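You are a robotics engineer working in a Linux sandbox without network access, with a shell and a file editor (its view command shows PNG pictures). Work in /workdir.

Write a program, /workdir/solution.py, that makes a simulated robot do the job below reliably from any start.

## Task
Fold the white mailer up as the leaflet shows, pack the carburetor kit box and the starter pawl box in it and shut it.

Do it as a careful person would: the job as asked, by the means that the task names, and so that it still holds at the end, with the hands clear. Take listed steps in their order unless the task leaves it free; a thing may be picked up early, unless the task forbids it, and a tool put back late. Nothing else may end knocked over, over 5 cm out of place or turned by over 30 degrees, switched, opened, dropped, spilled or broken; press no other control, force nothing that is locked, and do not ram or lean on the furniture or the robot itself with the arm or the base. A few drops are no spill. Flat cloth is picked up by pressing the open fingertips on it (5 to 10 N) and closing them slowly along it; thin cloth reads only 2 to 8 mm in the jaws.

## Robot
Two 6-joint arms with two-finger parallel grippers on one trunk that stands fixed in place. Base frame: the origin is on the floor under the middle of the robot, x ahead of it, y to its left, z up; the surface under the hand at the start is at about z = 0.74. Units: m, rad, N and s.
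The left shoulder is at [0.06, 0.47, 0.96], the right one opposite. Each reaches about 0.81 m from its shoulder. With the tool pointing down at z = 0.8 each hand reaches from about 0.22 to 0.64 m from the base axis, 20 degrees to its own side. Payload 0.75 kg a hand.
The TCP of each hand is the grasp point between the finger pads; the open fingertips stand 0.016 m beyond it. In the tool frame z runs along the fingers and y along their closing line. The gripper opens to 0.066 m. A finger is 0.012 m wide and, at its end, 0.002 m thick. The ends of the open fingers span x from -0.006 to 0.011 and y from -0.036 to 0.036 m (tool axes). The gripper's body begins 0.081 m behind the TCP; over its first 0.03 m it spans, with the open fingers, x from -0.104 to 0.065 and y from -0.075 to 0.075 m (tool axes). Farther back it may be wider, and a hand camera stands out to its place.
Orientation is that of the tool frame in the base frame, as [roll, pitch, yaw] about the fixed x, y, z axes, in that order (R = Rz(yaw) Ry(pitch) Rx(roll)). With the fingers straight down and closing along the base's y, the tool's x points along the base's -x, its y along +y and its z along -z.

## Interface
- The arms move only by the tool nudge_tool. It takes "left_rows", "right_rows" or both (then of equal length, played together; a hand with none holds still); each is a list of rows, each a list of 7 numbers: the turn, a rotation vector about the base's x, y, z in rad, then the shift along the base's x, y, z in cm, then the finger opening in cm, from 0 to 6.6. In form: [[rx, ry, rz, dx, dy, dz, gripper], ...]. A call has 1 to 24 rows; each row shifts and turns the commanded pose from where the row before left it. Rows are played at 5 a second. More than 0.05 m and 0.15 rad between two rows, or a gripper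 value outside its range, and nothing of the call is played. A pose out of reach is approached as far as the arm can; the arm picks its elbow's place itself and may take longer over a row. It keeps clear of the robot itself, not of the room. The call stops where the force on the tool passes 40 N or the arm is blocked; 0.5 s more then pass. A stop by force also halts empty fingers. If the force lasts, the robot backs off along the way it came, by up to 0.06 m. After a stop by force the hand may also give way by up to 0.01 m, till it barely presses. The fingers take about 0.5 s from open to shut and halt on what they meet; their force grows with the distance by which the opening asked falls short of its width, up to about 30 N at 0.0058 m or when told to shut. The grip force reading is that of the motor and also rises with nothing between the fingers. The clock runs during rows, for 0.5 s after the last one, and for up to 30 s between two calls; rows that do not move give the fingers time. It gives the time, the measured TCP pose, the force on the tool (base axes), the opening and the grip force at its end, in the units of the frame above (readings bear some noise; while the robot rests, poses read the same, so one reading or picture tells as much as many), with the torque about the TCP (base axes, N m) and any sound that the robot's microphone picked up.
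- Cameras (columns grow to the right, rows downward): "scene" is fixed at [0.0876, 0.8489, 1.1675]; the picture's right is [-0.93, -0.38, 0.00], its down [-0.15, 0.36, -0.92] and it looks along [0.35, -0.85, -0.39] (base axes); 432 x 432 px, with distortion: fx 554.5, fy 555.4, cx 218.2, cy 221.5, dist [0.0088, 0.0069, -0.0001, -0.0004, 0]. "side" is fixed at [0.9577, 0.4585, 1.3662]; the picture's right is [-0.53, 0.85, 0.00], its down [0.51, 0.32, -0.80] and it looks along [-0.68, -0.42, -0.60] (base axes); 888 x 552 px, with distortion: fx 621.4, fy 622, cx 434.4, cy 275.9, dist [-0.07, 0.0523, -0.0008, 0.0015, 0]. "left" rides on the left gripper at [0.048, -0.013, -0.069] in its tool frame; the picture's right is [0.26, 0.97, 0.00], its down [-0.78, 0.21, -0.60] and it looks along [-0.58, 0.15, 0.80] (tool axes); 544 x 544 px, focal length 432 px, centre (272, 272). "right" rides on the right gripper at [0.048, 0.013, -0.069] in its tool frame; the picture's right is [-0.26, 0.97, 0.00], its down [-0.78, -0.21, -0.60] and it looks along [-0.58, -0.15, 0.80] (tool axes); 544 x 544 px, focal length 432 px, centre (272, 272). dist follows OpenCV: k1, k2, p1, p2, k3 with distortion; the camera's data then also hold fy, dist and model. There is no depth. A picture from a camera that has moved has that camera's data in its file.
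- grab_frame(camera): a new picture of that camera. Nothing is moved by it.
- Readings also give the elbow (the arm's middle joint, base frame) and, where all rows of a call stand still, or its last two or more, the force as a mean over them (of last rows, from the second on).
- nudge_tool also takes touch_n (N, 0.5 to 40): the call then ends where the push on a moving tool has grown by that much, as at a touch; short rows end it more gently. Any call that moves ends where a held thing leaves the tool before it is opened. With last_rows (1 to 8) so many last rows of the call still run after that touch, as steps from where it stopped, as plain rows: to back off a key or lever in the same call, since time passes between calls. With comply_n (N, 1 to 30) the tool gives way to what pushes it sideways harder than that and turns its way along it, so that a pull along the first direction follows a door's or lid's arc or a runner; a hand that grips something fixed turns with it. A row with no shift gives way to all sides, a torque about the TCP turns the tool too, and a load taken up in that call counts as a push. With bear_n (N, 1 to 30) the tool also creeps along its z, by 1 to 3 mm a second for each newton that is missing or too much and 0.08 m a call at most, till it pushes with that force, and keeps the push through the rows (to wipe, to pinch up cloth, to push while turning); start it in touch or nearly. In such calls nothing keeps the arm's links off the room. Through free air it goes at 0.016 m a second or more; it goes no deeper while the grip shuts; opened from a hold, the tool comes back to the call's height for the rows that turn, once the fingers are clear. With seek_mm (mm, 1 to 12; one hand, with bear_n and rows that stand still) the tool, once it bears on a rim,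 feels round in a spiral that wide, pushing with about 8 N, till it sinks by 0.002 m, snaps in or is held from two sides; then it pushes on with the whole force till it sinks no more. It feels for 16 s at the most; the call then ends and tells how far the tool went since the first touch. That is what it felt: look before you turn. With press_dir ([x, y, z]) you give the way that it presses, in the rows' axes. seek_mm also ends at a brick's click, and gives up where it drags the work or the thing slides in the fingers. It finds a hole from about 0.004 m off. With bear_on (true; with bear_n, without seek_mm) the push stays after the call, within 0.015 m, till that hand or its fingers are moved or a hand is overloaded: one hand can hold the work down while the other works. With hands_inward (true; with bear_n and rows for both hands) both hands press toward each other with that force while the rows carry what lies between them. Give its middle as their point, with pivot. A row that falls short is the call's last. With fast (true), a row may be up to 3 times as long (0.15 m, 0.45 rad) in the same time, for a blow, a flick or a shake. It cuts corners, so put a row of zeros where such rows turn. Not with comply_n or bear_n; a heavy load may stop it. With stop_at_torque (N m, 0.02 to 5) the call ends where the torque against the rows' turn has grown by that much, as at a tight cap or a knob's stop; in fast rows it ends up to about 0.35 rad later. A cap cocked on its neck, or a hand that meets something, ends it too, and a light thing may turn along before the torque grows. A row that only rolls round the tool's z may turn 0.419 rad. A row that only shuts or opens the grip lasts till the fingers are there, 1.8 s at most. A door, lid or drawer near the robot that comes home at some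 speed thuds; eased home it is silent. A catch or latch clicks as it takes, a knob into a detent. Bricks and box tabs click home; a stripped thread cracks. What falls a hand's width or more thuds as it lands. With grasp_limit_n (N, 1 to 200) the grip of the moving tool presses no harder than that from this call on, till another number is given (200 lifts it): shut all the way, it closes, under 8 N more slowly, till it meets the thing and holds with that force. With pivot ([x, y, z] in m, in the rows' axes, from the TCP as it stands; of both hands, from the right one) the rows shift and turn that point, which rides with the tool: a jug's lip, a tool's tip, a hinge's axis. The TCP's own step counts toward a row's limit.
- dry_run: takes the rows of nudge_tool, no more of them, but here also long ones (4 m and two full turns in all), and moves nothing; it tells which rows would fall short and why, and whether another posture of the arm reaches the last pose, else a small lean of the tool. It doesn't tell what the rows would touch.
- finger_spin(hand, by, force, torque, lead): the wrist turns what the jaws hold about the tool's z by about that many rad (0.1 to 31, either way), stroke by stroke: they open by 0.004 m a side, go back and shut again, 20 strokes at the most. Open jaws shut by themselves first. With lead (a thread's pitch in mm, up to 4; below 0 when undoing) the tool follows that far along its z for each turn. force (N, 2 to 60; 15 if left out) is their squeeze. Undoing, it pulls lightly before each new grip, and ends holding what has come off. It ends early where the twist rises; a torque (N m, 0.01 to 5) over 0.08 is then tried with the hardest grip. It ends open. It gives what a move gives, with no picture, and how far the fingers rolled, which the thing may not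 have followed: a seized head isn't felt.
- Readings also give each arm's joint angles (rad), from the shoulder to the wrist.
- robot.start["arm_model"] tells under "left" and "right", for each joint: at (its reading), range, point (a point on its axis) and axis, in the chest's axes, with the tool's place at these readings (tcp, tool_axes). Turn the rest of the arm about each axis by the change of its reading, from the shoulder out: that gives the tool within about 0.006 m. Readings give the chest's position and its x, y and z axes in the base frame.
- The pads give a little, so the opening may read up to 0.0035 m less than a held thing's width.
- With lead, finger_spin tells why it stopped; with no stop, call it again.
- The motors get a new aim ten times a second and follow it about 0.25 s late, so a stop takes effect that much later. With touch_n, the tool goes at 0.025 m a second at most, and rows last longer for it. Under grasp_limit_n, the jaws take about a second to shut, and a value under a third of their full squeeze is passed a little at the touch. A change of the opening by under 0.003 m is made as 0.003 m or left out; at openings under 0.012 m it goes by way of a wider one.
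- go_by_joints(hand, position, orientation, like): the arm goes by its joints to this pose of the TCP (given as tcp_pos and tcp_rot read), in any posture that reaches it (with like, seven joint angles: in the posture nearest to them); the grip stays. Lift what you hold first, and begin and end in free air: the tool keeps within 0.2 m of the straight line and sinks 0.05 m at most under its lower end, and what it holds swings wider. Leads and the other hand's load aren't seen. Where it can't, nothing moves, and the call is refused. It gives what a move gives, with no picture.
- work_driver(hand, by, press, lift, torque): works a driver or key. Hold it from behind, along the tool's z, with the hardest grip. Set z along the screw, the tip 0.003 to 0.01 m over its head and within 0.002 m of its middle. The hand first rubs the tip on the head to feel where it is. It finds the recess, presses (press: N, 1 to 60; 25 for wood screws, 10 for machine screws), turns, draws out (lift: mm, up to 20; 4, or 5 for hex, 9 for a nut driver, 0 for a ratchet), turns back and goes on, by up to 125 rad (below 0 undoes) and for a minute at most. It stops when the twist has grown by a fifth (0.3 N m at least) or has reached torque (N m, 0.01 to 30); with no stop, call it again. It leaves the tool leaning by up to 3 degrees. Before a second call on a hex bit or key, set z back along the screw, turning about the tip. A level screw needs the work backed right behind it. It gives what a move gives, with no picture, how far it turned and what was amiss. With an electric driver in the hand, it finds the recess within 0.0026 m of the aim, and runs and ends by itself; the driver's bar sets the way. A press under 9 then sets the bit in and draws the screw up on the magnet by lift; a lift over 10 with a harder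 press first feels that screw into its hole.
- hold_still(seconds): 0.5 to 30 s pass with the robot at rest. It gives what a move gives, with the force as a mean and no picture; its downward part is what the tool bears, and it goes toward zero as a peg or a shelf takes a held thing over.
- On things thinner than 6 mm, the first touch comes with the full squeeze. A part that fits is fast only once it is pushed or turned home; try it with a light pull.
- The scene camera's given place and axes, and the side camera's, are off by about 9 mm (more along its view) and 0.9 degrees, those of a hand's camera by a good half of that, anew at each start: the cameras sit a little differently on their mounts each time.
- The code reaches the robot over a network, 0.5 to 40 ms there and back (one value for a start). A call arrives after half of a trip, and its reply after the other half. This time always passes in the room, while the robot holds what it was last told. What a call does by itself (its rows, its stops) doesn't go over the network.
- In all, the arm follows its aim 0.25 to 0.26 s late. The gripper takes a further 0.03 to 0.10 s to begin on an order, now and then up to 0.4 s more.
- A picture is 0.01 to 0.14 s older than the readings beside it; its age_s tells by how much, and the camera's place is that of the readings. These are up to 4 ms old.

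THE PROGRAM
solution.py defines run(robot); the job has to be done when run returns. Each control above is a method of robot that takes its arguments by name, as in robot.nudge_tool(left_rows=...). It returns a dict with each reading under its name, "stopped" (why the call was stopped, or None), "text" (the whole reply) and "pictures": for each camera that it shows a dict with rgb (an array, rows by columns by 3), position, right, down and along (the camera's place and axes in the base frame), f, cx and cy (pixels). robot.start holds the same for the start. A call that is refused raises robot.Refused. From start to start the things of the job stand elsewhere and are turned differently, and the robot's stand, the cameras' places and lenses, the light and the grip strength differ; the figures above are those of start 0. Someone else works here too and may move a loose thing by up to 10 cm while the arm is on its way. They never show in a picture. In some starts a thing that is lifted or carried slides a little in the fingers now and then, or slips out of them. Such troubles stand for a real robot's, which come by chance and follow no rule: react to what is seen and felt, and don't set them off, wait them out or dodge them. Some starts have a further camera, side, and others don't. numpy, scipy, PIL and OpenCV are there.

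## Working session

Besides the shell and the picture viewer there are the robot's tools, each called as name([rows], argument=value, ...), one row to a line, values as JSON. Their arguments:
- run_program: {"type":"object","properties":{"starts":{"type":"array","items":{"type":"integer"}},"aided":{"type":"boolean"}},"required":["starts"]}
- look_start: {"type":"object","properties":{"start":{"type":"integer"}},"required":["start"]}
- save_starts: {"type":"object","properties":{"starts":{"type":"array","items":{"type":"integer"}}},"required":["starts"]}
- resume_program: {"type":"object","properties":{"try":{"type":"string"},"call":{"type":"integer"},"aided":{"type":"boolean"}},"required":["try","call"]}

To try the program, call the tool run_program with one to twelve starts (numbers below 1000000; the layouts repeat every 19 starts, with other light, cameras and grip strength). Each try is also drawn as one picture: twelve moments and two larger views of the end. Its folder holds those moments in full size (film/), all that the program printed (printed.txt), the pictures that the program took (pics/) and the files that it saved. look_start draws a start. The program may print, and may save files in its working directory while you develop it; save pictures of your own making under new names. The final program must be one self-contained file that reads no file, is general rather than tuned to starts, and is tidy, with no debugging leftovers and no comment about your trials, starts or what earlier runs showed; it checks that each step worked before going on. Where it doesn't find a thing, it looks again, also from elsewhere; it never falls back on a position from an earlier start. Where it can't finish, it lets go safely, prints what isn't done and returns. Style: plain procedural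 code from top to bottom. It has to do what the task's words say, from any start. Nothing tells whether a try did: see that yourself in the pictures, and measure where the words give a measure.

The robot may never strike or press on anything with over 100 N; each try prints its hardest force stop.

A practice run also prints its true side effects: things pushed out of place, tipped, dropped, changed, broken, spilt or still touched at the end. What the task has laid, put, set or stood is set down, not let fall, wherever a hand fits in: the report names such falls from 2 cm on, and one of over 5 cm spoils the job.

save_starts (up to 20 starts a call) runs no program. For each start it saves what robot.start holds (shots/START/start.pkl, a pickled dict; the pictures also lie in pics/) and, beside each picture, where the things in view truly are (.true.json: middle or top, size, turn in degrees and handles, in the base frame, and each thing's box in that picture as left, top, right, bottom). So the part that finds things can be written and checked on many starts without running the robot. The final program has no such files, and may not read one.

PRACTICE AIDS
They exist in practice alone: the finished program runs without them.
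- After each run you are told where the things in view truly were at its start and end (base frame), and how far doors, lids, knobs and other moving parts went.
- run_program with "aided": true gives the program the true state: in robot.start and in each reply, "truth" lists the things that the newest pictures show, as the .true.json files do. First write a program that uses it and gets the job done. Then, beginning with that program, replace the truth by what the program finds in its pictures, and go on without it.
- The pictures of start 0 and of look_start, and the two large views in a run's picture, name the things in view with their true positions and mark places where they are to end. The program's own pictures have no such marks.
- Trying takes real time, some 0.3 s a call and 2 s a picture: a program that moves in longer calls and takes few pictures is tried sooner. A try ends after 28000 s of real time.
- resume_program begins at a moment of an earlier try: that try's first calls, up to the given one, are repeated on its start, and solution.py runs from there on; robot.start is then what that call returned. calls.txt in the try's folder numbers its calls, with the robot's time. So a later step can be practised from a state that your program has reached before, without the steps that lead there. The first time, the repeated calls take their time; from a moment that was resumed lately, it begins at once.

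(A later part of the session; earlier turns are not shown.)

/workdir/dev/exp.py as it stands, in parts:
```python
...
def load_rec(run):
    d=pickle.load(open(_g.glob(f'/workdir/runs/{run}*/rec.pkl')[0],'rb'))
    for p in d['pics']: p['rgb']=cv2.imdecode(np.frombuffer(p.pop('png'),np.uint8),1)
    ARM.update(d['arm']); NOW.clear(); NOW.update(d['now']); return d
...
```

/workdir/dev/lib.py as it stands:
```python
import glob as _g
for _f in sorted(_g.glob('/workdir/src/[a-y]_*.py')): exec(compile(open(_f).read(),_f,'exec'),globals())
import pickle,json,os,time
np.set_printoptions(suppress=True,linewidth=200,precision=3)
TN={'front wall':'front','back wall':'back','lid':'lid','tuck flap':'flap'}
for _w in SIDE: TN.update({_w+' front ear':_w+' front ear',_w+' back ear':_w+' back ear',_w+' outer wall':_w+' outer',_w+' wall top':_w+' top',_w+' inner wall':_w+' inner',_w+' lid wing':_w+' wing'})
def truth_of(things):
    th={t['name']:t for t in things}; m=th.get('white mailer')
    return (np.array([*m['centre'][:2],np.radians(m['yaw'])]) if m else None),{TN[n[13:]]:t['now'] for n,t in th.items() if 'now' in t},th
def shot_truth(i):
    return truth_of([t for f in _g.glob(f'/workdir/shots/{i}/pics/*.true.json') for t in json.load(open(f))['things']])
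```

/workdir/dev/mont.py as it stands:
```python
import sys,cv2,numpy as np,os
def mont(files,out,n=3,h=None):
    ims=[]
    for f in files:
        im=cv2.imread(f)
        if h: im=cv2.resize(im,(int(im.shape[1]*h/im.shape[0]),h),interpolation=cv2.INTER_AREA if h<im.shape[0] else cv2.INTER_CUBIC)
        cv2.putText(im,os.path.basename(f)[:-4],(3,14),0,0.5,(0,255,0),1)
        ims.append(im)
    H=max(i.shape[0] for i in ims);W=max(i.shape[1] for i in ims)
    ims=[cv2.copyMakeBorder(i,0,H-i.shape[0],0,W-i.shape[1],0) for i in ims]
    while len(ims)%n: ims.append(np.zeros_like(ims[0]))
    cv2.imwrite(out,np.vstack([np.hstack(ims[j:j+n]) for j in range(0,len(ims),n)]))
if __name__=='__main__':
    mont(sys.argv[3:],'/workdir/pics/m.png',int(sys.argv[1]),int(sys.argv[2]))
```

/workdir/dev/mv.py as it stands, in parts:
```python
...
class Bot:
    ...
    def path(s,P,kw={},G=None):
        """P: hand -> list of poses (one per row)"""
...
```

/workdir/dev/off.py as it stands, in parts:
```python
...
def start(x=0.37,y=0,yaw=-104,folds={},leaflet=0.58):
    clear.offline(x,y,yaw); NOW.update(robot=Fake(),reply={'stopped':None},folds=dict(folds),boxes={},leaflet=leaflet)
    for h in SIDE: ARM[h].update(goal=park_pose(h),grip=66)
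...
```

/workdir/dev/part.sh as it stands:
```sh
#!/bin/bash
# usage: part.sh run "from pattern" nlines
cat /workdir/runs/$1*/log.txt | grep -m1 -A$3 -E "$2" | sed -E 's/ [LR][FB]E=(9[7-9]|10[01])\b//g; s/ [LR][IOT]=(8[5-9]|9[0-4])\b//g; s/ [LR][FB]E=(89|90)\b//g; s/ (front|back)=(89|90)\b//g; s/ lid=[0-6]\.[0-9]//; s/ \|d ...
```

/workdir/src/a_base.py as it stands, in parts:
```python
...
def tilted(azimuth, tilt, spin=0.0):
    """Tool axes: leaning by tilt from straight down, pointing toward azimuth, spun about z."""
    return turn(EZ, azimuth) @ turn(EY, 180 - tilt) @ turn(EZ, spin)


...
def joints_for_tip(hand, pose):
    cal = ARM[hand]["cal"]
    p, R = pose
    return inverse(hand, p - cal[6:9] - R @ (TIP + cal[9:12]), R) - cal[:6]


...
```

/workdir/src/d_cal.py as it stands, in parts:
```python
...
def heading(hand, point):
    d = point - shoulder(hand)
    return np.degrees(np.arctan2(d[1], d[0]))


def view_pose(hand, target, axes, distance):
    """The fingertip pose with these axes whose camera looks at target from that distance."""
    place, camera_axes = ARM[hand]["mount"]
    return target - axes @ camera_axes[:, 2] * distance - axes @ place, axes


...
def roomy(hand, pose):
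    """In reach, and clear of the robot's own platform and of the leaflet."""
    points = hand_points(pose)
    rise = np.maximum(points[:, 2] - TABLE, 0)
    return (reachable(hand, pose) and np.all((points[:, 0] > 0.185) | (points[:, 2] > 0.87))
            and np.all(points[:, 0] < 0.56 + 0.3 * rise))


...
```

run_program(starts=[0,5,9,12,14], aided=true)

```text
start 0: the program ran to its end; ended at 999 s after 552 calls; force stops 2, the hardest at 41 N; side effects: none; picture: runs/055_start0/film.png
truly, at the start (base frame, m): white mailer middle [0.302, 0.092, 0.741], turned -75.0 degrees; carburetor kit box middle [0.374, 0.375, 0.749], turned 40.0 degrees; white mailer inside top [0.306, 0.093, 0.743], turned -75.0 degrees; starter pawl box middle [0.335, -0.19, 0.75], turned -77.0 degrees; white mailer right outer wall middle [0.335, -0.026, 0.741], turned to -0.0 degrees (shut 90.0, open 0.0); white mailer right wall top middle [0.345, -0.063, 0.741], turned to -0.0 degrees (shut 90.0, open 0.0); white mailer right back ear middle [0.412, 0.011, 0.741], turned to 0.0 degrees (shut 90.0, open 0.0); white mailer right inner wall middle [0.354, -0.099, 0.741], turned to -0.0 degrees (shut 90.0, open 0.0); white mailer right front ear middle [0.249, -0.034, 0.741], turned to -0.0 degrees (shut 90.0, open 0.0); white mailer left lid wing middle [0.439, 0.236, 0.741], turned to 0.0 degrees (shut 90.0, open 0.0); white mailer back wall middle [0.386, 0.115, 0.741], turned to -0.0 degrees (shut 90.0, open 0.0); white mailer right lid wing middle [0.493, 0.038, 0.741], turned to 0.0 degrees (shut 90.0, open 0.0); white mailer front wall middle [0.22, 0.07, 0.741], turned to 0.0 degrees (shut 90.0, open 0.0); white mailer left back ear middle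 [0.356, 0.218, 0.741], turned to 0.0 degrees (shut 90.0, open 0.0); white mailer lid middle [0.467, 0.137, 0.741], turned to -0.0 degrees (shut 90.0, open 0.0); white mailer left inner wall middle [0.251, 0.283, 0.741], turned to -0.0 degrees (shut 90.0, open 0.0)
truly, at the end (base frame, m): white mailer middle [0.372, 0.0, 0.741], turned -87.0 degrees; carburetor kit box middle [0.449, 0.376, 0.749], turned -91.0 degrees; white mailer inside top [0.376, 0.001, 0.743], turned -87.0 degrees; starter pawl box middle [0.528, -0.252, 0.75], turned -84.0 degrees; white mailer right inner wall middle [0.376, -0.098, 0.814], turned to 68.5 degrees (shut 90.0, open 0.0); white mailer left lid wing middle [0.428, 0.105, 0.859], turned to 0.0 degrees (shut 90.0, open 0.0); white mailer right wall top middle [0.377, -0.13, 0.799], turned to 40.7 degrees (shut 90.0, open 0.0); white mailer right lid wing middle [0.436, -0.099, 0.859], turned to 1.2 degrees (shut 90.0, open 0.0); white mailer left front ear middle [0.336, 0.08, 0.776], turned to 98.7 degrees (shut 90.0, open 0.0); white mailer right front ear middle [0.344, -0.083, 0.776], turned to 97.8 degrees (shut 90.0, open 0.0); white mailer tuck flap middle [0.438, 0.003, 0.941], turned to 0.0 degrees (shut 90.0, open 0.0); white mailer right outer wall middle [0.376, -0.109, 0.769], turned to 52.0 degrees (shut 90.0, open 0.0); white mailer left wall top middle [0.365, 0.161, 0.742], turned to 0.8 degrees (shut 90.0, open 0.0); white mailer left back ear middle [0.4, 0.083, 0.776], turned to 98.7 degrees (shut 90.0, open 0.0); white mailer left inner wall middle [0.363, 0.198, 0.742], turned to 0.2 degrees (shut 90.0, open 0.0); white mailer front wall middle [0.317, -0.002, 0.776], turned to 85.4 degrees (shut 90.0,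 open 0.0)
truly, parts that move: white mailer right outer wall turns from 90 (shut) to 0 (open) degrees: -0 at the start, -6.4 to 93 on the way, 52 at the end; white mailer right wall top turns from 90 (shut) to 0 (open) degrees: -0 at the start, -0 to 78.7 on the way, 40.7 at the end; white mailer right back ear turns from 90 (shut) to 0 (open) degrees: 0 at the start, -34.1 to 172 on the way, 98.8 at the end; white mailer right inner wall turns from 90 (shut) to 0 (open) degrees: -0 at the start, -0 to 114.6 on the way, 68.5 at the end; white mailer right front ear turns from 90 (shut) to 0 (open) degrees: -0 at the start, -30.4 to 172 on the way, 97.8 at the end; white mailer left lid wing turns from 90 (shut) to 0 (open) degrees: 0 at the start, 0 to 0 on the way, 0 at the end; white mailer back wall turns from 90 (shut) to 0 (open) degrees: -0 at the start, -0 to 150 on the way, 85.5 at the end; white mailer right lid wing turns from 90 (shut) to 0 (open) degrees: 0 at the start, 0 to 9.4 on the way, 1.2 at the end
While trying to lock the right side: the right hand was held up.
While trying to lock the right side: the right hand was held up.

start 5: the program ran to its end; ended at 58 s after 28 calls; force stops 0; side effects: none; picture: runs/055_start5/film.png
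truly, at the start (base frame, m): white mailer middle [0.426, 0.198, 0.741], turned 147.0 degrees; carburetor kit box middle [0.282, 0.423, 0.749], turned -74.0 degrees; white mailer inside top [0.424, 0.195, 0.743], turned 147.0 degrees; starter pawl box middle [0.509, -0.082, 0.75], turned 118.0 degrees; white mailer tuck flap middle [0.288, -0.012, 0.741], turned to -0.0 degrees (shut 90.0, open 0.0); white mailer lid middle [0.332, 0.056, 0.741], turned to -0.0 degrees (shut 90.0, open 0.0); white mailer right lid wing middle [0.247, 0.112, 0.741], turned to 0.0 degrees (shut 90.0, open 0.0); white mailer left lid wing middle [0.418, 0.0, 0.741], turned to 0.0 degrees (shut 90.0, open 0.0); white mailer back wall middle [0.379, 0.126, 0.741], turned to -0.0 degrees (shut 90.0, open 0.0); white mailer right back ear middle [0.289, 0.187, 0.741], turned to 0.0 degrees (shut 90.0, open 0.0); white mailer left back ear middle [0.47, 0.069, 0.741], turned to 0.0 degrees (shut 90.0, open 0.0); white mailer right front ear middle [0.382, 0.328, 0.741], turned to -0.0 degrees (shut 90.0, open 0.0); white mailer right outer wall middle [0.323, 0.266, 0.741], turned to -0.0 degrees (shut 90.0, open 0.0); white mailer right wall top middle [0.291, 0.287, 0.741], turned to -0.0 degrees (shut 90.0, open 0.0); white mailer right inner wall middle [0.26, 0.307, 0.741], turned to -0.0 degrees (shut 90.0, open 0.0); white mailer front wall middle [0.473, 0.27, 0.741], turned to 0.0 degrees (shut 90.0, open 0.0)
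truly, at the end (base frame, m): white mailer middle [0.426, 0.198, 0.741], turned 147.0 degrees; carburetor kit box middle [0.282, 0.423, 0.749], turned -74.0 degrees; white mailer inside top [0.424, 0.195, 0.743], turned 147.0 degrees; starter pawl box middle [0.509, -0.082, 0.75], turned 118.0 degrees; white mailer right inner wall middle [0.26, 0.307, 0.741], turned to -0.0 degrees (shut 90.0, open 0.0); white mailer right wall top middle [0.291, 0.287, 0.741], turned to -0.0 degrees (shut 90.0, open 0.0); white mailer right front ear middle [0.382, 0.328, 0.741], turned to -0.0 degrees (shut 90.0, open 0.0); white mailer right outer wall middle [0.323, 0.266, 0.741], turned to -0.0 degrees (shut 90.0, open 0.0); yellow towel middle [0.424, -0.565, 0.763], its own corners [[0.411, -0.553, 0.743], [0.386, -0.666, 0.772], [0.35, -0.626, 0.756], [0.528, -0.512, 0.745]], 23% lying open; white mailer right back ear middle [0.289, 0.187, 0.741], turned to 0.0 degrees (shut 90.0, open 0.0); white mailer front wall middle [0.473, 0.27, 0.741], turned to 0.0 degrees (shut 90.0, open 0.0); white mailer right lid wing middle [0.247, 0.112, 0.741], turned to 0.0 degrees (shut 90.0, open 0.0); white mailer tuck flap middle [0.288, -0.012, 0.741], turned to -0.0 degrees (shut 90.0, open 0.0); white mailer back wall middle [0.379, 0.126, 0.741], turned to -0.0 degrees (shut 90.0, open 0.0); white mailer left lid wing middle [0.418, 0.0, 0.741], turned to 0.0 degrees (shut 90.0, open 0.0)
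truly, parts that move: white mailer tuck flap turns from 90 (shut) to 0 (open) degrees: -0 at the start, -0 to -0 on the way, -0 at the end; white mailer lid turns from 90 (shut) to 0 (open) degrees: -0 at the start, -0 to -0 on the way, -0 at the end; white mailer right lid wing turns from 90 (shut) to 0 (open) degrees: 0 at the start, 0 to 0 on the way, 0 at the end; white mailer left lid wing turns from 90 (shut) to 0 (open) degrees: 0 at the start, 0 to 0 on the way, 0 at the end; white mailer back wall turns from 90 (shut) to 0 (open) degrees: -0 at the start, -0 to -0 on the way, -0 at the end; white mailer right back ear turns from 90 (shut) to 0 (open) degrees: 0 at the start, 0 to 0 on the way, 0 at the end; white mailer left back ear turns from 90 (shut) to 0 (open) degrees: 0 at the start, 0 to 0 on the way, 0 at the end; white mailer right front ear turns from 90 (shut) to 0 (open) degrees: -0 at the start, -0 to -0 on the way, -0 at the end

start 9: the program ran to its end; ended at 998 s after 553 calls; force stops 2, the hardest at 40 N; side effects: none; picture: runs/055_start9/film.png
truly, at the start (base frame, m): white mailer middle [0.355, -0.043, 0.741], turned -107.0 degrees; carburetor kit box middle [0.31, 0.188, 0.749], turned 53.0 degrees; white mailer inside top [0.359, -0.044, 0.743], turned -107.0 degrees; starter pawl box middle [0.446, -0.242, 0.75], turned -144.0 degrees; white mailer left inner wall middle [0.412, 0.146, 0.741], turned to -0.0 degrees (shut 90.0, open 0.0); white mailer left wall top middle [0.401, 0.111, 0.741], turned to -0.0 degrees (shut 90.0, open 0.0); white mailer left outer wall middle [0.391, 0.075, 0.741], turned to -0.0 degrees (shut 90.0, open 0.0); white mailer left front ear middle [0.305, 0.084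, 0.741], turned to -0.0 degrees (shut 90.0, open 0.0); white mailer left back ear middle [0.467, 0.036, 0.741], turned to 0.0 degrees (shut 90.0, open 0.0); white mailer left lid wing middle [0.547, 0.006, 0.741], turned to 0.0 degrees (shut 90.0, open 0.0); white mailer front wall middle [0.273, -0.018, 0.741], turned to 0.0 degrees (shut 90.0, open 0.0); white mailer back wall middle [0.438, -0.068, 0.741], turned to -0.0 degrees (shut 90.0, open 0.0); white mailer right inner wall middle [0.298, -0.233, 0.741], turned to -0.0 degrees (shut 90.0, open 0.0); white mailer right wall top middle [0.309, -0.197, 0.741], turned to -0.0 degrees (shut 90.0, open 0.0); white mailer right outer wall middle [0.32, -0.161, 0.741], turned to -0.0 degrees (shut 90.0, open 0.0); white mailer right back ear middle [0.405, -0.17, 0.741], turned to 0.0 degrees (shut 90.0, open 0.0)
truly, at the end (base frame, m): white mailer middle [0.372, 0.01, 0.741], turned -85.0 degrees; carburetor kit box middle [0.545, 0.202, 0.749], turned 90.0 degrees; white mailer inside top [0.376, 0.01, 0.743], turned -85.0 degrees; starter pawl box middle [0.532, -0.284, 0.75], turned -90.0 degrees; white mailer left lid wing middle [0.42, 0.117, 0.86], turned to 0.2 degrees (shut 90.0, open 0.0); white mailer right inner wall middle [0.381, -0.089, 0.813], turned to 69.7 degrees (shut 90.0, open 0.0); white mailer right wall top middle [0.384, -0.12, 0.799], turned to 39.6 degrees (shut 90.0, open 0.0); white mailer left front ear middle [0.332, 0.088, 0.777], turned to 98.6 degrees (shut 90.0, open 0.0); white mailer right lid wing middle [0.438, -0.087, 0.86], turned to 1.2 degrees (shut 90.0, open 0.0); white mailer tuck flap middle [0.433, 0.016, 0.941], turned to 0.0 degrees (shut 90.0, open 0.0);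 white mailer right front ear middle [0.347, -0.074, 0.777], turned to 98.9 degrees (shut 90.0, open 0.0); white mailer right outer wall middle [0.382, -0.099, 0.769], turned to 51.7 degrees (shut 90.0, open 0.0); white mailer left wall top middle [0.357, 0.17, 0.742], turned to 0.7 degrees (shut 90.0, open 0.0); white mailer left inner wall middle [0.354, 0.207, 0.742], turned to -0.0 degrees (shut 90.0, open 0.0); white mailer left back ear middle [0.395, 0.094, 0.776], turned to 98.6 degrees (shut 90.0, open 0.0); white mailer lid middle [0.429, 0.015, 0.86], turned to 0.1 degrees (shut 90.0, open 0.0)
truly, parts that move: white mailer left inner wall turns from 90 (shut) to 0 (open) degrees: -0 at the start, -0 to -0 on the way, -0 at the end; white mailer left wall top turns from 90 (shut) to 0 (open) degrees: -0 at the start, -0 to 5.1 on the way, 0.7 at the end; white mailer left outer wall turns from 90 (shut) to 0 (open) degrees: -0 at the start, -6.6 to 2.8 on the way, 0 at the end; white mailer left front ear turns from 90 (shut) to 0 (open) degrees: -0 at the start, -21.7 to 172 on the way, 98.6 at the end; white mailer left back ear turns from 90 (shut) to 0 (open) degrees: 0 at the start, -55 to 172 on the way, 98.6 at the end; white mailer left lid wing turns from 90 (shut) to 0 (open) degrees: 0 at the start, 0 to 0.2 on the way, 0.2 at the end; white mailer front wall turns from 90 (shut) to 0 (open) degrees: 0 at the start, 0 to 145.7 on the way, 84.4 at the end; white mailer back wall turns from 90 (shut) to 0 (open) degrees: -0 at the start, -0 to 156.2 on the way, 87 at the end
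While trying to lock the right side: the right hand was held up.
While trying to lock the right side: the right hand was held up.

start 12: the program ran to its end; ended at 1097 s after 632 calls; force stops 0; side effects: none; picture: runs/055_start12/film.png
truly, at the start (base frame, m): white mailer middle [0.237, -0.076, 0.741], turned -80.0 degrees; carburetor kit box middle [0.304, 0.222, 0.749], turned 136.0 degrees; white mailer inside top [0.241, -0.076, 0.743], turned -80.0 degrees; starter pawl box middle [0.353, -0.355, 0.75], turned 171.0 degrees; white mailer left lid wing middle [0.387, 0.053, 0.741], turned to 0.0 degrees (shut 90.0, open 0.0); white mailer left back ear middle [0.302, 0.044, 0.741], turned to 0.0 degrees (shut 90.0, open 0.0); white mailer lid middle [0.405, -0.047, 0.741], turned to -0.0 degrees (shut 90.0, open 0.0); white mailer back wall middle [0.322, -0.062, 0.741], turned to -0.0 degrees (shut 90.0, open 0.0); white mailer left outer wall middle [0.216, 0.045, 0.741], turned to -0.0 degrees (shut 90.0, open 0.0); white mailer left wall top middle [0.21, 0.082, 0.741], turned to -0.0 degrees (shut 90.0, open 0.0); white mailer left inner wall middle [0.204, 0.119, 0.741], turned to -0.0 degrees (shut 90.0, open 0.0); white mailer right inner wall middle [0.27, -0.271, 0.741], turned to -0.0 degrees (shut 90.0, open 0.0); white mailer right back ear middle [0.338, -0.168, 0.741], turned to 0.0 degrees (shut 90.0, open 0.0); white mailer tuck flap middle [0.485, -0.034, 0.741], turned to -0.0 degrees (shut 90.0, open 0.0); white mailer right wall top middle [0.264, -0.235, 0.741], turned to -0.0 degrees (shut 90.0, open 0.0); white mailer right lid wing middle [0.422, -0.148, 0.741], turned to 0.0 degrees (shut 90.0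, open 0.0)
truly, at the end (base frame, m): white mailer middle [0.362, 0.006, 0.742], turned -83.0 degrees; carburetor kit box middle [0.529, 0.223, 0.749], turned 90.0 degrees; white mailer inside top [0.366, 0.006, 0.743], turned -83.0 degrees; starter pawl box middle [0.528, -0.357, 0.75], turned -90.0 degrees; white mailer left front ear middle [0.295, 0.08, 0.781], turned to 99.1 degrees (shut 90.0, open 0.0); white mailer right front ear middle [0.315, -0.086, 0.782], turned to 88.3 degrees (shut 90.0, open 0.0); white mailer right wall top middle [0.372, -0.08, 0.811], turned to 95.9 degrees (shut 90.0, open 0.0); white mailer left inner wall middle [0.339, 0.202, 0.742], turned to 0.0 degrees (shut 90.0, open 0.0); white mailer left wall top middle [0.343, 0.165, 0.742], turned to 0.8 degrees (shut 90.0, open 0.0); white mailer right outer wall middle [0.372, -0.083, 0.777], turned to 88.4 degrees (shut 90.0, open 0.0); white mailer right inner wall middle [0.371, -0.076, 0.777], turned to 83.5 degrees (shut 90.0, open 0.0); white mailer left outer wall middle [0.347, 0.128, 0.742], turned to 0.4 degrees (shut 90.0, open 0.0); white mailer left back ear middle [0.407, 0.093, 0.781], turned to 98.7 degrees (shut 90.0, open 0.0); white mailer front wall middle [0.287, -0.003, 0.767], turned to 47.5 degrees (shut 90.0, open 0.0); white mailer left lid wing middle [0.476, 0.122, 0.832], turned to -1.0 degrees (shut 90.0, open 0.0); white mailer right lid wing middle [0.499, -0.081, 0.833], turned to 1.2 degrees (shut 90.0, open 0.0)
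truly, parts that move: white mailer left lid wing turns from 90 (shut) to 0 (open) degrees: 0 at the start, -6.9 to 0 on the way, -1 at the end; white mailer left back ear turns from 90 (shut) to 0 (open) degrees: 0 at the start, -71.1 to 172 on the way, 98.7 at the end; white mailer lid turns from 90 (shut) to 0 (open) degrees: -0 at the start, -1.9 to 3.8 on the way, -0.9 at the end; white mailer back wall turns from 90 (shut) to 0 (open) degrees: -0 at the start, -0 to 160.8 on the way, 50.6 at the end; white mailer left outer wall turns from 90 (shut) to 0 (open) degrees: -0 at the start, -7.9 to 2.9 on the way, 0.4 at the end; white mailer left wall top turns from 90 (shut) to 0 (open) degrees: -0 at the start, -0 to 6.2 on the way, 0.8 at the end; white mailer left inner wall turns from 90 (shut) to 0 (open) degrees: -0 at the start, -0 to 0.1 on the way, 0 at the end; white mailer right inner wall turns from 90 (shut) to 0 (open) degrees: -0 at the start, -37.8 to 112 on the way, 83.5 at the end
While trying to set the mailer straight: the right hand was stopped on its way.
While trying to set the mailer straight: the right hand was stopped on its way.
While trying to set the mailer straight: the right hand was stopped on its way.

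start 14: the program ran to its end; ended at 99 s after 51 calls; force stops 0; side effects: none; picture: runs/055_start14/film.png
truly, at the start (base frame, m): white mailer middle [0.413, 0.094, 0.741], turned 152.0 degrees; carburetor kit box middle [0.347, 0.374, 0.749], turned -75.0 degrees; white mailer inside top [0.411, 0.09, 0.743], turned 152.0 degrees; starter pawl box middle [0.367, -0.269, 0.75], turned 48.0 degrees; white mailer right front ear middle [0.357, 0.219, 0.741], turned to -0.0 degrees (shut 90.0, open 0.0); white mailer front wall middle [0.453, 0.17, 0.741], turned to 0.0 degrees (shut 90.0, open 0.0); white mailer right outer wall middle [0.304, 0.151, 0.741], turned to -0.0 degrees (shut 90.0, open 0.0); white mailer tuck flap middle [0.296, -0.128, 0.741], turned to -0.0 degrees (shut 90.0, open 0.0); white mailer right wall top middle [0.271, 0.169, 0.741], turned to -0.0 degrees (shut 90.0, open 0.0); white mailer lid middle [0.333, -0.057, 0.741], turned to -0.0 degrees (shut 90.0, open 0.0); white mailer right lid wing middle [0.243, -0.008, 0.741], turned to 0.0 degrees (shut 90.0, open 0.0); white mailer right inner wall middle [0.238, 0.186, 0.741], turned to -0.0 degrees (shut 90.0, open 0.0); white mailer back wall middle [0.373, 0.018, 0.741], turned to -0.0 degrees (shut 90.0, open 0.0); white mailer left lid wing middle [0.424, -0.104, 0.741], turned to 0.0 degrees (shut 90.0, open 0.0); white mailer left front ear middle [0.548, 0.119, 0.741], turned to -0.0 degrees (shut 90.0, open 0.0); white mailer right back ear middle [0.278, 0.069, 0.741], turned to 0.0 degrees (shut 90.0, open 0.0)
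truly, at the end (base frame, m): white mailer middle [0.413, 0.094, 0.741], turned 152.0 degrees; carburetor kit box middle [0.448, 0.376, 0.749], turned -89.0 degrees; white mailer inside top [0.411, 0.09, 0.743], turned 152.0 degrees; starter pawl box middle [0.318, -0.328, 0.75], turned 46.0 degrees; white mailer tuck flap middle [0.296, -0.128, 0.741], turned to -0.0 degrees (shut 90.0, open 0.0); white mailer left lid wing middle [0.424, -0.104, 0.741], turned to 0.0 degrees (shut 90.0, open 0.0); white mailer lid middle [0.333, -0.057, 0.741], turned to -0.0 degrees (shut 90.0, open 0.0); white mailer left back ear middle [0.469, -0.031, 0.741], turned to 0.0 degrees (shut 90.0, open 0.0); white mailer back wall middle [0.373, 0.018, 0.741], turned to -0.0 degrees (shut 90.0, open 0.0); white mailer right front ear middle [0.357, 0.219, 0.741], turned to -0.0 degrees (shut 90.0, open 0.0); white mailer right lid wing middle [0.243, -0.008, 0.741], turned to 0.0 degrees (shut 90.0, open 0.0); white mailer right inner wall middle [0.238, 0.186, 0.741], turned to -0.0 degrees (shut 90.0, open 0.0); white mailer right wall top middle [0.271, 0.169, 0.741], turned to -0.0 degrees (shut 90.0, open 0.0); white mailer right outer wall middle [0.304, 0.151, 0.741], turned to -0.0 degrees (shut 90.0, open 0.0); white mailer left outer wall middle [0.522, 0.037, 0.741], turned to -0.0 degrees (shut 90.0, open 0.0); white mailer front wall middle [0.453, 0.17, 0.741], turned to 0.0 degrees (shut 90.0, open 0.0)
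truly, parts that move: white mailer right front ear turns from 90 (shut) to 0 (open) degrees: -0 at the start, -0 to -0 on the way, -0 at the end; white mailer front wall turns from 90 (shut) to 0 (open) degrees: 0 at the start, 0 to 0 on the way, 0 at the end; white mailer right outer wall turns from 90 (shut) to 0 (open) degrees: -0 at the start, -0 to -0 on the way, -0 at the end; white mailer tuck flap turns from 90 (shut) to 0 (open) degrees: -0 at the start, -0 to -0 on the way, -0 at the end; white mailer right wall top turns from 90 (shut) to 0 (open) degrees: -0 at the start, -0 to -0 on the way, -0 at the end; white mailer lid turns from 90 (shut) to 0 (open) degrees: -0 at the start, -0 to -0 on the way, -0 at the end; white mailer right lid wing turns from 90 (shut) to 0 (open) degrees: 0 at the start, 0 to 0 on the way, 0 at the end; white mailer right inner wall turns from 90 (shut) to 0 (open) degrees: -0 at the start, -0 to -0 on the way, -0 at the end
```

```bash
cd /workdir; for d in runs/055*; do echo $d; tail -n 2 $d/log.txt | cut -c1-200; grep -E "STEP" $d/log.txt | sed -E "s/.*STEP', '//; s/'.*//" | uniq -c | awk '$1>1' | tr -s ' ' | tr '\n' ';'; grep -cE "STOPPED" $d/log.txt; done
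```

```text
runs/055_start0
FAILED could not lock the right side
calls 552 pics 102 cpu 21 real 996
 2 slide the blank between the arms; 2 fold the front; 3 lock the right side;2
runs/055_start12
FAILED could not set the mailer straight
calls 632 pics 117 cpu 25 real 1078
 2 slide the blank between the arms; 2 slide the blank between the arms; 2 fold the front; 2 fold the left back ear; 2 lock the right side; 3 set the mailer straight;0
runs/055_start14
FAILED the starter pawl box is not in the jaws
calls 51 pics 16 cpu 5 real 81
0
runs/055_start5
FAILED the left hand was stopped on its way
calls 28 pics 12 cpu 4 real 48
0
runs/055_start9
FAILED could not lock the right side
calls 553 pics 102 cpu 22 real 976
 2 slide the blank between the arms; 2 fold the back; 2 fold the front; 2 fold the left back ear; 3 lock the right side;2
```

```bash
cd /workdir; dev/part.sh 055_start0 "lock the right" 19 | cut -c1-140;  echo; dev/part.sh 055_start9 "lock the right" 14 | cut -c1-140; echo;  dev/part.sh 055_start12 "lock the right" 20 | cut -c1-140; tail -n 8 runs/055_start14/log.txt | cut -c1-200; tail -n 7 runs/055_start5/log.txt | cut -c1-200
```

```text
  ('STEP', 'lock the right side') RT=30 RO=50 front=79
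  66 r:(152,2,112.6) e(1,1,-1) F[4,-4,1] RT=30 front=79 RO=64 back=80 |d 1 -0 1 0 t0
  66 r:(92,1,110.3) e(1,1,-0) F[5,-4,0] RT=34 front=79 |d 1 -0 1 0 t0
  66 r:(73,2,93.8) e(0,2,2) F[5,-4,3] RI=7 RT=49 front=79 |d 1 -0 1 0 t0
  66 r:(69,2,76.0) e(-2,2,2) F[6,-3,1] RT=66 RI=10 front=79 |d 1 -0 1 0 t0
  66 r:(69,3,58.0) e(-1,1,1) F[6,-4,3] RT=79 RI=21 front=79 back=80 |d 1 -0 1 0 t0
  61 r:(67,4,43.0) e(-2,1,3) F[6,-2,4] RT=76 RI=44 front=79 back=80 |d 1 -0 1 0 t0
  43 r:(71,2,24.9) e(-2,2,2) F[5,-3,3] RI=72 RT=74 front=79 back=80 |d 1 -0 1 0 t0
   TIGHT right ['lock_side:296'] 8
  ('pinch', 8.3) r:(85,4,12.0) e(3,4,-4) F[-9,7,-9] RI=111 RT=69 front=79 back=80 |d -1 0 2 0 t0
  (10, 8.3) r:(85,4,12.0) e(-7,5,11) F[-1,-1,14] RI=112 RT=68 front=80 back=80 |d -1 0 1 0 t0
  (6, 8.3) r:(85,4,12.0) e(-7,5,11) F[-1,-1,14] RI=112 RT=68 front=80 back=80 |d -1 0 1 0 t0
  (3, 8.3) r:(85,4,12.0) e(-7,5,11) F[-2,-1,14] RI=112 RT=68 front=80 back=80 |d -1 0 1 0 t0
  (2, 8.3) r:(85,4,12.0) e(-7,5,11) F[-1,0,14] RI=112 RT=68 front=80 back=80 |d -1 0 1 0 t0
  ('pinch', 8.3) r:(83,2,11.8) e(1,2,-4) F[-11,7,-11] RI=114 RT=66 front=80 back=80 |d -3 1 3 0 t1
  (10, 8.7) r:(83,1,9.4) e(-6,4,8) F[0,-2,10] RI=114 RT=66 front=80 back=80 |d -2 0 1 0 t0
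  (6, 8.9) r:(83,1,9.3) e(-6,4,8) F[-2,0,9] RI=113 RT=67 front=80 back=80 |d -2 0 1 0 t0
  (3, 9.1) r:(83,0,7.5) e(-6,3,7) F[-4,1,6] RI=113 RT=67 front=80 back=80 |d -2 0 1 0 t0
  (2, 9.1) r:(83,0,7.3) e(-6,3,6) F[-4,1,6] RI=113 RT=67 front=80 back=80 |d -2 0 1 0 t0
  ('pinch', 8.3) r:(82,1,11.9) e(-0,1,-4) F[-13,8,-12] RI=115 RT=65 front=80 back=80 |d -4 1 2 0 t1

  ('STEP', 'lock the right side') RT=29 RO=50
  66 r:(151,2,114.1) e(1,1,0) F[5,-4,1] RT=29 front=77 RO=64 back=83 |d 1 2 1 0 t0
  66 r:(92,1,109.7) e(0,1,0) F[6,-3,1] RT=35 front=77 |d 1 2 1 0 t0
  66 r:(72,2,93.9) e(-2,1,2) F[6,-4,3] RI=7 RT=50 |d 1 2 1 0 t0
  66 r:(69,2,77.9) e(-4,2,5) F[4,-3,3] RT=66 RI=10 front=77 |d 1 2 1 0 t0
  66 r:(67,2,58.8) e(-3,1,3) F[5,-5,4] RT=78 RI=21 RFE=104 front=78 back=83 |d 1 2 1 0 t0
  61 r:(68,4,42.5) e(-3,1,4) F[5,-4,4] RT=70 RI=51 RFE=102 front=78 back=83 |d 1 2 1 0 t0
  43 r:(70,3,25.6) e(-3,2,3) F[5,-3,3] RI=73 RFE=91 RT=72 RBE=92 front=77 back=83 |d 1 2 1 0 t0
   TIGHT right ['lock_side:296'] 7
  ('pinch', 8.5) r:(84,4,13.3) e(2,4,-3) F[-8,6,-8] RI=112 RT=68 front=78 back=83 |d 0 2 1 1 t0
  (10, 8.7) r:(84,4,13.1) e(-7,5,11) F[2,-2,14] RI=113 RT=67 front=78 back=83 |d 0 2 1 1 t0
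  (6, 8.9) r:(84,4,11.9) e(-7,5,10) F[1,-2,12] RI=115 RT=65 front=78 back=83 |d 0 2 1 1 t0
  (3, 9.2) r:(84,4,8.4) e(-7,4,6) F[-4,2,5] RI=117 RT=63 front=78 back=83 |d 0 2 1 1 t0
  (2, 9.2) r:(84,4,8.2) e(-7,4,6) F[-3,1,5] RI=117 RT=63 front=79 back=83 |d 0 2 1 1 t0
   TIGHT right ['lock_side:296'] 7

  ('STEP', 'lock the right side') RT=30 RO=50
  66 r:(150,1,114.0) e(-0,0,0) F[5,-5,1] RT=30 front=80 RO=64 back=76 |d 2 2 1 1 t0
  66 r:(93,3,109.9) e(1,2,0) F[6,-4,0] RI=6 RT=48 RO=79 front=80 back=76 |d 2 2 1 1 t0
  66 r:(76,2,92.7) e(2,3,1) F[6,-3,2] RI=10 RT=62 RO=81 front=80 RBE=-26 |d 2 2 2 0 t0
  66 r:(70,2,78.6) e(-0,2,4) F[8,-5,6] RI=10 RT=75 RO=81 RBE=-26 front=80 |d 2 2 2 0 t0
  66 r:(57,9,79.0) e(-11,7,24) F[6,-4,17] RI=9 RT=69 front=80 RBE=-12 back=63 |d 0 5 1 3 t0
  61 r:(47,9,77.5) e(-30,11,53) F[5,-7,38] RI=6 RT=60 RO=101 RFE=147 front=75 back=61 RBE=-11 |d 0 6 1 3 t0
  43 r:(35,8,67.8) e(-47,10,60) F[0,-5,35] RT=46 RO=119 RFE=160 front=51 back=51 RBE=-7 |d 0 6 1 3 t0
   TIGHT right ['lock_side:296'] 7
  ('pinch', 0.0) r:(49,8,58.0) e(-33,8,42) F[-14,5,16] RT=38 RO=126 RFE=149 front=35 back=36 RBE=-3.8 |d 0 6 1 3 t0
   TIGHT right ['lock_side:300'] 3
  (10, 0.0) r:(48,8,57.0) e(-7,5,12) F[4,-2,6] RT=38 RO=127 RFE=147 front=33 back=33 |d 0 6 1 3 t0
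  (6, 0.0) r:(48,8,57.0) e(-7,5,12) F[3,-2,6] RT=38 RO=127 RFE=147 front=33 back=33 |d 0 6 1 3 t0
  (3, 0.0) r:(48,8,56.9) e(-7,5,12) F[3,-3,6] RT=38 RO=127 RFE=147 front=33 back=33 |d 0 6 1 3 t0
  (2, 0.0) r:(48,8,56.9) e(-7,5,12) F[3,-2,7] RT=38 RO=127 RFE=147 front=33 back=33 |d 0 6 1 3 t0
   TIGHT right ['lock_side:296'] 1
  ('pinch', 6.0) r:(57,12,56.4) e(-25,12,40) F[-9,6,16] RT=146 RO=117 RI=-35 RFE=133 front=37 RBE=-5.3 back=44 |d 0 6 1 3 t0
   TIGHT right ['lock_side:300'] 5
  (10, 6.0) r:(57,12,56.6) e(-6,5,13) F[4,-2,8] RT=144 RO=117 RI=-33 RFE=135 front=39 RBE=-5.4 back=44 |d 0 6 1 3 t0
  (6, 6.5) r:(57,12,56.6) e(-7,5,13) F[4,-3,8] RT=140 RO=117 RI=-29 RFE=135 front=39 RBE=-5.4 back=44 |d 0 6 1 3 t0
  (3, 7.3) r:(57,12,56.6) e(-7,4,13) F[3,-1,7] RT=136 RO=117 RI=-25 RFE=135 front=39 RBE=-5.4 back=44 |d 0 6 1 3 t0
  ('leaflet', np.float64(0.6380000000000001))  |d 0 0 1 0 t0
BOX carb [344.9, 370.4, -75.6] 0
  51.0 l:(190,-217,5.5) e(0,-1,0) F[1,1,2]  |d 0 0 1 0 t0
  ('aside', array([0.446, 0.37 , 0.749]), np.float64(0.029789473684210557))  |d 0 0 1 0 t0
BOX star [358.7, -272.7, 47.5] 0
  0.0 r:(-130,343,6.4) e(0,1,-1) F[-1,-1,2]  |d 0 0 1 0 t0
FAILED the starter pawl box is not in the jaws
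calls 51 pics 16 cpu 5 real 81
  ('blank', 0.8740439414978027, array([0.414, 0.192, 2.618])) 
  ('cal', 8, [1.2, 2.0, 1.8, 1.1, 1.9, 1.1, 1.5], [[22, 4, -7, -55, -44, -30, -4, 1, -1, -1, 0, 1, 3, 4, 0], [-40, -11, -16, 111, 30, -35, 3, -1, -8, 0, -1, 0, -4, 1, 1]]) 
toff [6.1, 1.9, -0.5]
  ('leaflet', 0.56)  |d 0 0 1 -0 t0
REACH left hand out of reach, approached as fa
FAILED the left hand was stopped on its way
calls 28 pics 12 cpu 4 real 48
```

```bash
cd /workdir; for s in 0 9 12; do grep -E "^  flat|LOOK|STEP" runs/055_start$s/log.txt | grep -A100 -m1 "^  flat" | sed -E "s/ \|d.*//; s/LOOK [0-9]+ \[[^]]*\] moved//; s/\) [A-Za-z]+=.*//" | awk '/STEP/{printf "%s ", $0; next} {print}' | sed -E "s/  \('STEP', //; s/ [LR][FB]E=(9[7-9]|100)//g" | cut -c1-150 | head -14; echo; done; grep -h -B1 -A12 -m1 "fold the left back ear" runs/055_start9/log.txt | cut -c1-130 | sed -E 's/ R[FB]E=9.//g'
```

```text
  flat r:(54,7,34.6) e(-10,18,19) F[-1,2,12] RBE=-34 LBE=-34 back=150
 [-1.0, -0.0, 0.0] RBE=-9 
'fold the front'  [0.0, -3.0, -1.0] LFE=20 RBE=-9 front=52 
'fold the front'   flat r:(-17,-2,30.2) e(-6,-18,7) F[11,-8,11] front=150 LFE=-31 back=86 LBE=-14 RFE=-30 RBE=-9
 [3.0, 0.0, 1.0] RFE=-13 LFE=-6 RBE=-9 front=86 
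'set the mailer straight'  [0.4, -1.0, 0.5] RFE=-13 LFE=-6 front=85 
'fold the right back ear'  [-0.0, 3.0, 0.0] RFE=-13 LFE=-6 front=85 
'fold the right front ear'  [-0.0, 3.0, 0.0] LFE=-6 front=81 
'fold the left back ear'  [-1.0, -3.0, 0.0] LFE=-6 front=81 
'fold the left front ear'  [0.0, -2.0, 0.0] front=80 
'fold the right outer'  [1.0, -4.0, 1.0] RT=30 RO=50 front=79 
'lock the right side'  [1.0, 5.0, 0.0] RI=68 RT=41 RFE=88 RO=52 RBE=88 
'lock the right side'  [3.0, -1.0, 0.0] RI=66 RT=41 RO=52 front=84 
'lock the right side'  [3.0, 1.0, 2.0] RI=68 RT=41 RO=52 front=85 

  flat r:(49,-7,35.2) e(-13,6,20) F[-2,-1,11] RBE=-55 LBE=-55 back=156
 [0.0, 0.0, 0.0] RBE=-26 
'fold the front'  [1.0, -3.0, -1.0] LFE=22 front=52 RBE=-26 
'fold the front'   flat r:(-21,-5,33.0) e(-14,-19,11) F[-4,-4,8] front=146 LFE=-22 back=88 LBE=-26 RFE=-20 RBE=-26
 [2.0, 0.0, 1.0] RFE=-7 front=84 RBE=-26 
'set the mailer straight'  [-1.6, 0.8, -0.9] RFE=-7 front=83 
'fold the right back ear'  [-0.0, 2.0, 1.0] RFE=-7 front=83 
'fold the right front ear'  [2.0, 6.0, 2.0] front=78 
'fold the left back ear'  [0.0, -1.0, 1.0] RFE=96 front=78 LBE=-15 
'fold the left back ear'  [-1.0, -2.0, -1.0] RFE=95 front=78 
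'fold the left front ear'  [0.0, -2.0, 0.0] RFE=95 front=79 
'fold the right outer'  [-1.0, -2.0, 0.0] RT=29 RO=50 
'lock the right side'  [2.0, 5.0, 1.0] RI=70 RT=40 RFE=87 RO=52 
'lock the right side'  [3.0, 1.0, 1.0] RI=67 RT=40 RO=52 

  flat r:(51,-9,29.5) e(-10,4,14) F[-1,-1,12] RBE=-71 LBE=-71 back=161
 [1.0, -1.0, 0.0] RBE=-34 
'fold the front'  [0.0, -3.0, 0.0] LFE=21 front=52 RBE=-34 
'fold the front'   flat r:(-18,-4,32.1) e(-13,-16,11) F[-1,-4,9] front=148 LFE=-26 back=92 LBE=-34 RFE=-26 RBE=-34
 [0.0, 0.0, 1.0] RFE=-10 front=85 RBE=-34 
'set the mailer straight'  [1.4, 2.9, 0.2] RFE=-10 front=85 
'fold the right back ear'  [-1.0, 1.0, 0.0] RFE=-10 front=85 
'fold the right front ear'  [-0.0, 4.0, 1.0] front=80 
'fold the left back ear'  [0.0, -1.0, 0.0] front=80 LBE=-16 
'fold the left back ear'  [-4.0, -1.0, 2.0] front=80 
'fold the left front ear'  [0.0, -1.0, 0.0] front=81 
'fold the right outer'  [0.0, -2.0, 0.0] RT=30 RO=50 
'lock the right side'  [5.0, 1.0, 3.0] RFE=85 RT=89 RI=16 RO=83 front=48 RBE=-8 
'lock the right side'  [1.0, 3.0, 1.0] RFE=88 RT=96 RO=88 RI=84 front=48 

LOOK 342 [360.3, 8.9, -87.9] moved [2.0, 6.0, 2.0] front=78 
  ('STEP', 'fold the left back ear') front=78 |d 0 0 1 0 t0
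  22 l:(-115,53,14.9) e(1,3,3) F[3,4,-4] LBE=-10 front=78 back=85 |d -1 1 1 0 t0
  41 l:(-111,47,14.6) e(1,3,3) F[3,6,-4] LBE=-15 front=78 back=86 |d -1 1 1 0 t0
  51 l:(-97,44,24.4) e(1,1,1) F[0,1,2] LBE=-18 front=78 back=86 |d -1 1 1 0 t0
  44 l:(-83,42,34.4) e(-0,2,1) F[-2,-3,5] LBE=-12 front=78 back=87 |d -1 1 1 0 t0
  33 l:(-70,42,33.8) e(0,1,1) F[-4,-3,3] LBE=-9 front=78 back=88 |d -1 1 1 0 t0
  20 l:(-60,46,33.8) e(1,1,1) F[-3,-3,4] LBE=-9 front=78 back=92 |d -1 1 1 0 t0
  pinch l:(-59,54,34.4) e(-4,2,1) F[-14,-9,9] LBE=-4.4 front=78 back=88 |d 1 -0 1 1 t0
  out l:(-142,41,60.0) e(1,1,3) F[3,4,-6] LBE=-15 front=78 back=88 |d 1 -0 1 1 t0
LOOK 370 [360.3, 7.9, -86.9] moved [0.0, -1.0, 1.0] front=78 LBE=-15 
  ('STEP', 'fold the left back ear') front=78 LBE=-15 |d 0 0 1 0 t0
  22 l:(-114,51,13.6) e(2,1,2) F[2,6,-5] LBE=34 front=78 back=93 |d 0 0 1 -1 t0
  41 l:(-113,48,13.8) e(-0,2,1) F[2,5,-6] LBE=51 front=78 back=93 |d 0 0 1 -1 t0
```

```bash
cd /workdir/runs/055_start14; python3 - <<'E'
import sys; sys.path.insert(0,'/workdir/dev')
import os; os.chdir('/workdir/pics')
from exp import *
d=load_rec('055_start14')
for p in d['pics'][-6:]:
    th=truth_of(p['truth'])[2]; print(p['t'],p['name'],[ (k[:4],th[k]['centre'],th[k]['yaw']) for k in th if 'box' in k])
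E
tail -n 14 calls.txt | tr '\n' ';'; ls film
```

```text
51.1 scene [('carb', [0.347, 0.374, 0.749], -75.0), ('star', [0.367, -0.269, 0.75], 48.0)]
51.1 side [('carb', [0.347, 0.374, 0.749], -75.0), ('star', [0.367, -0.269, 0.75], 48.0)]
56.2 left [('carb', [0.347, 0.374, 0.749], -75.0), ('star', [0.367, -0.269, 0.75], 48.0)]
59.9 left [('carb', [0.347, 0.374, 0.749], -75.0), ('star', [0.367, -0.269, 0.75], 48.0)]
84.8 right [('carb', [0.448, 0.376, 0.749], -89.0), ('star', [0.367, -0.269, 0.75], 48.0)]
88.6 right [('carb', [0.448, 0.376, 0.749], -89.0), ('star', [0.367, -0.269, 0.75], 48.0)]
38 73.0 s nudge_tool;39 75.2 s nudge_tool;40 77.5 s nudge_tool;41 79.1 s nudge_tool;42 82.5 s nudge_tool;43 84.8 s nudge_tool;44 84.8 s grab_frame;45 88.6 s nudge_tool;46 88.6 s grab_frame;47 89.9 s nudge_tool;48 92.0 s nudge_tool;49 93.0 s nudge_tool;50 94.1 s nudge_tool;51 99.2 s nudge_tool;00_0s.png
01_3s.png
02_17s.png
03_23s.png
04_41s.png
05_47s.png
06_60s.png
07_66s.png
08_78s.png
09_85s.png
10_99s.png
11_99s.png
```

View /workdir/runs/055_start14/film.png

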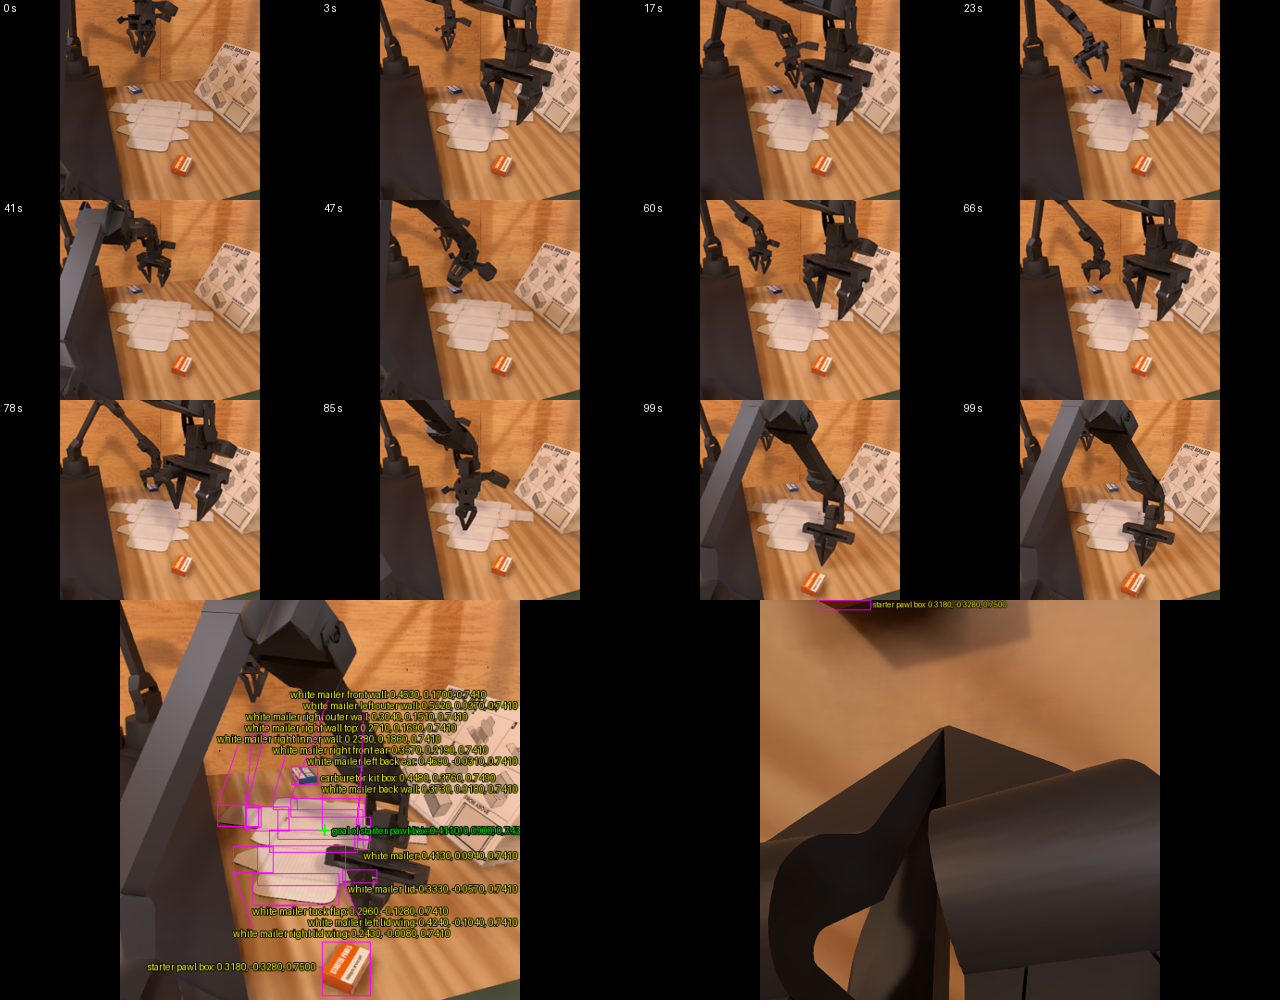

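```bash
cd /workdir; python3 - <<'E'
import pickle
s=pickle.load(open('shots/5/start.pkl','rb'))
for h in ('left','right'):
    m=s['arm_model'][h]
    print(h,[j['range'] for j in (m['joints'] if isinstance(m,dict) else m)])
E
cat > dev/d5.py <<'E'
from off import *
start(0.36,0,-90,{})
g=np.array([.282,.423,.749])
for v in (-45,45):
    p=view_pose('left',g,tilted(heading('left',g)+v,0),0.27); print(p[0],joints_for_tip('left',p),roomy('left',p))
E
cd dev; python3 d5.py; grep -n "" ../runs/055_start5/calls.txt | tail -4; cd ../runs/055_start5/pics; python3 /workdir/dev/mont.py 4 360 $(ls *.png | sort -n | tail -12)
```

```text
[0.197 0.501 0.88 ] [-0.198 -0.603  2.678  0.     1.066 -1.192] True
[0.204 0.338 0.88 ] [ 0.723 -0.376  2.529 -0.     0.989  1.3  ] True
25:25 53.7 s grab_frame
26:26 53.8 s grab_frame
27:27 55.1 s nudge_tool
28:28 57.7 s nudge_toolTraceback (most recent call last):
  File "<stdin>", line 5, in <module>
KeyError: 'joints'
```

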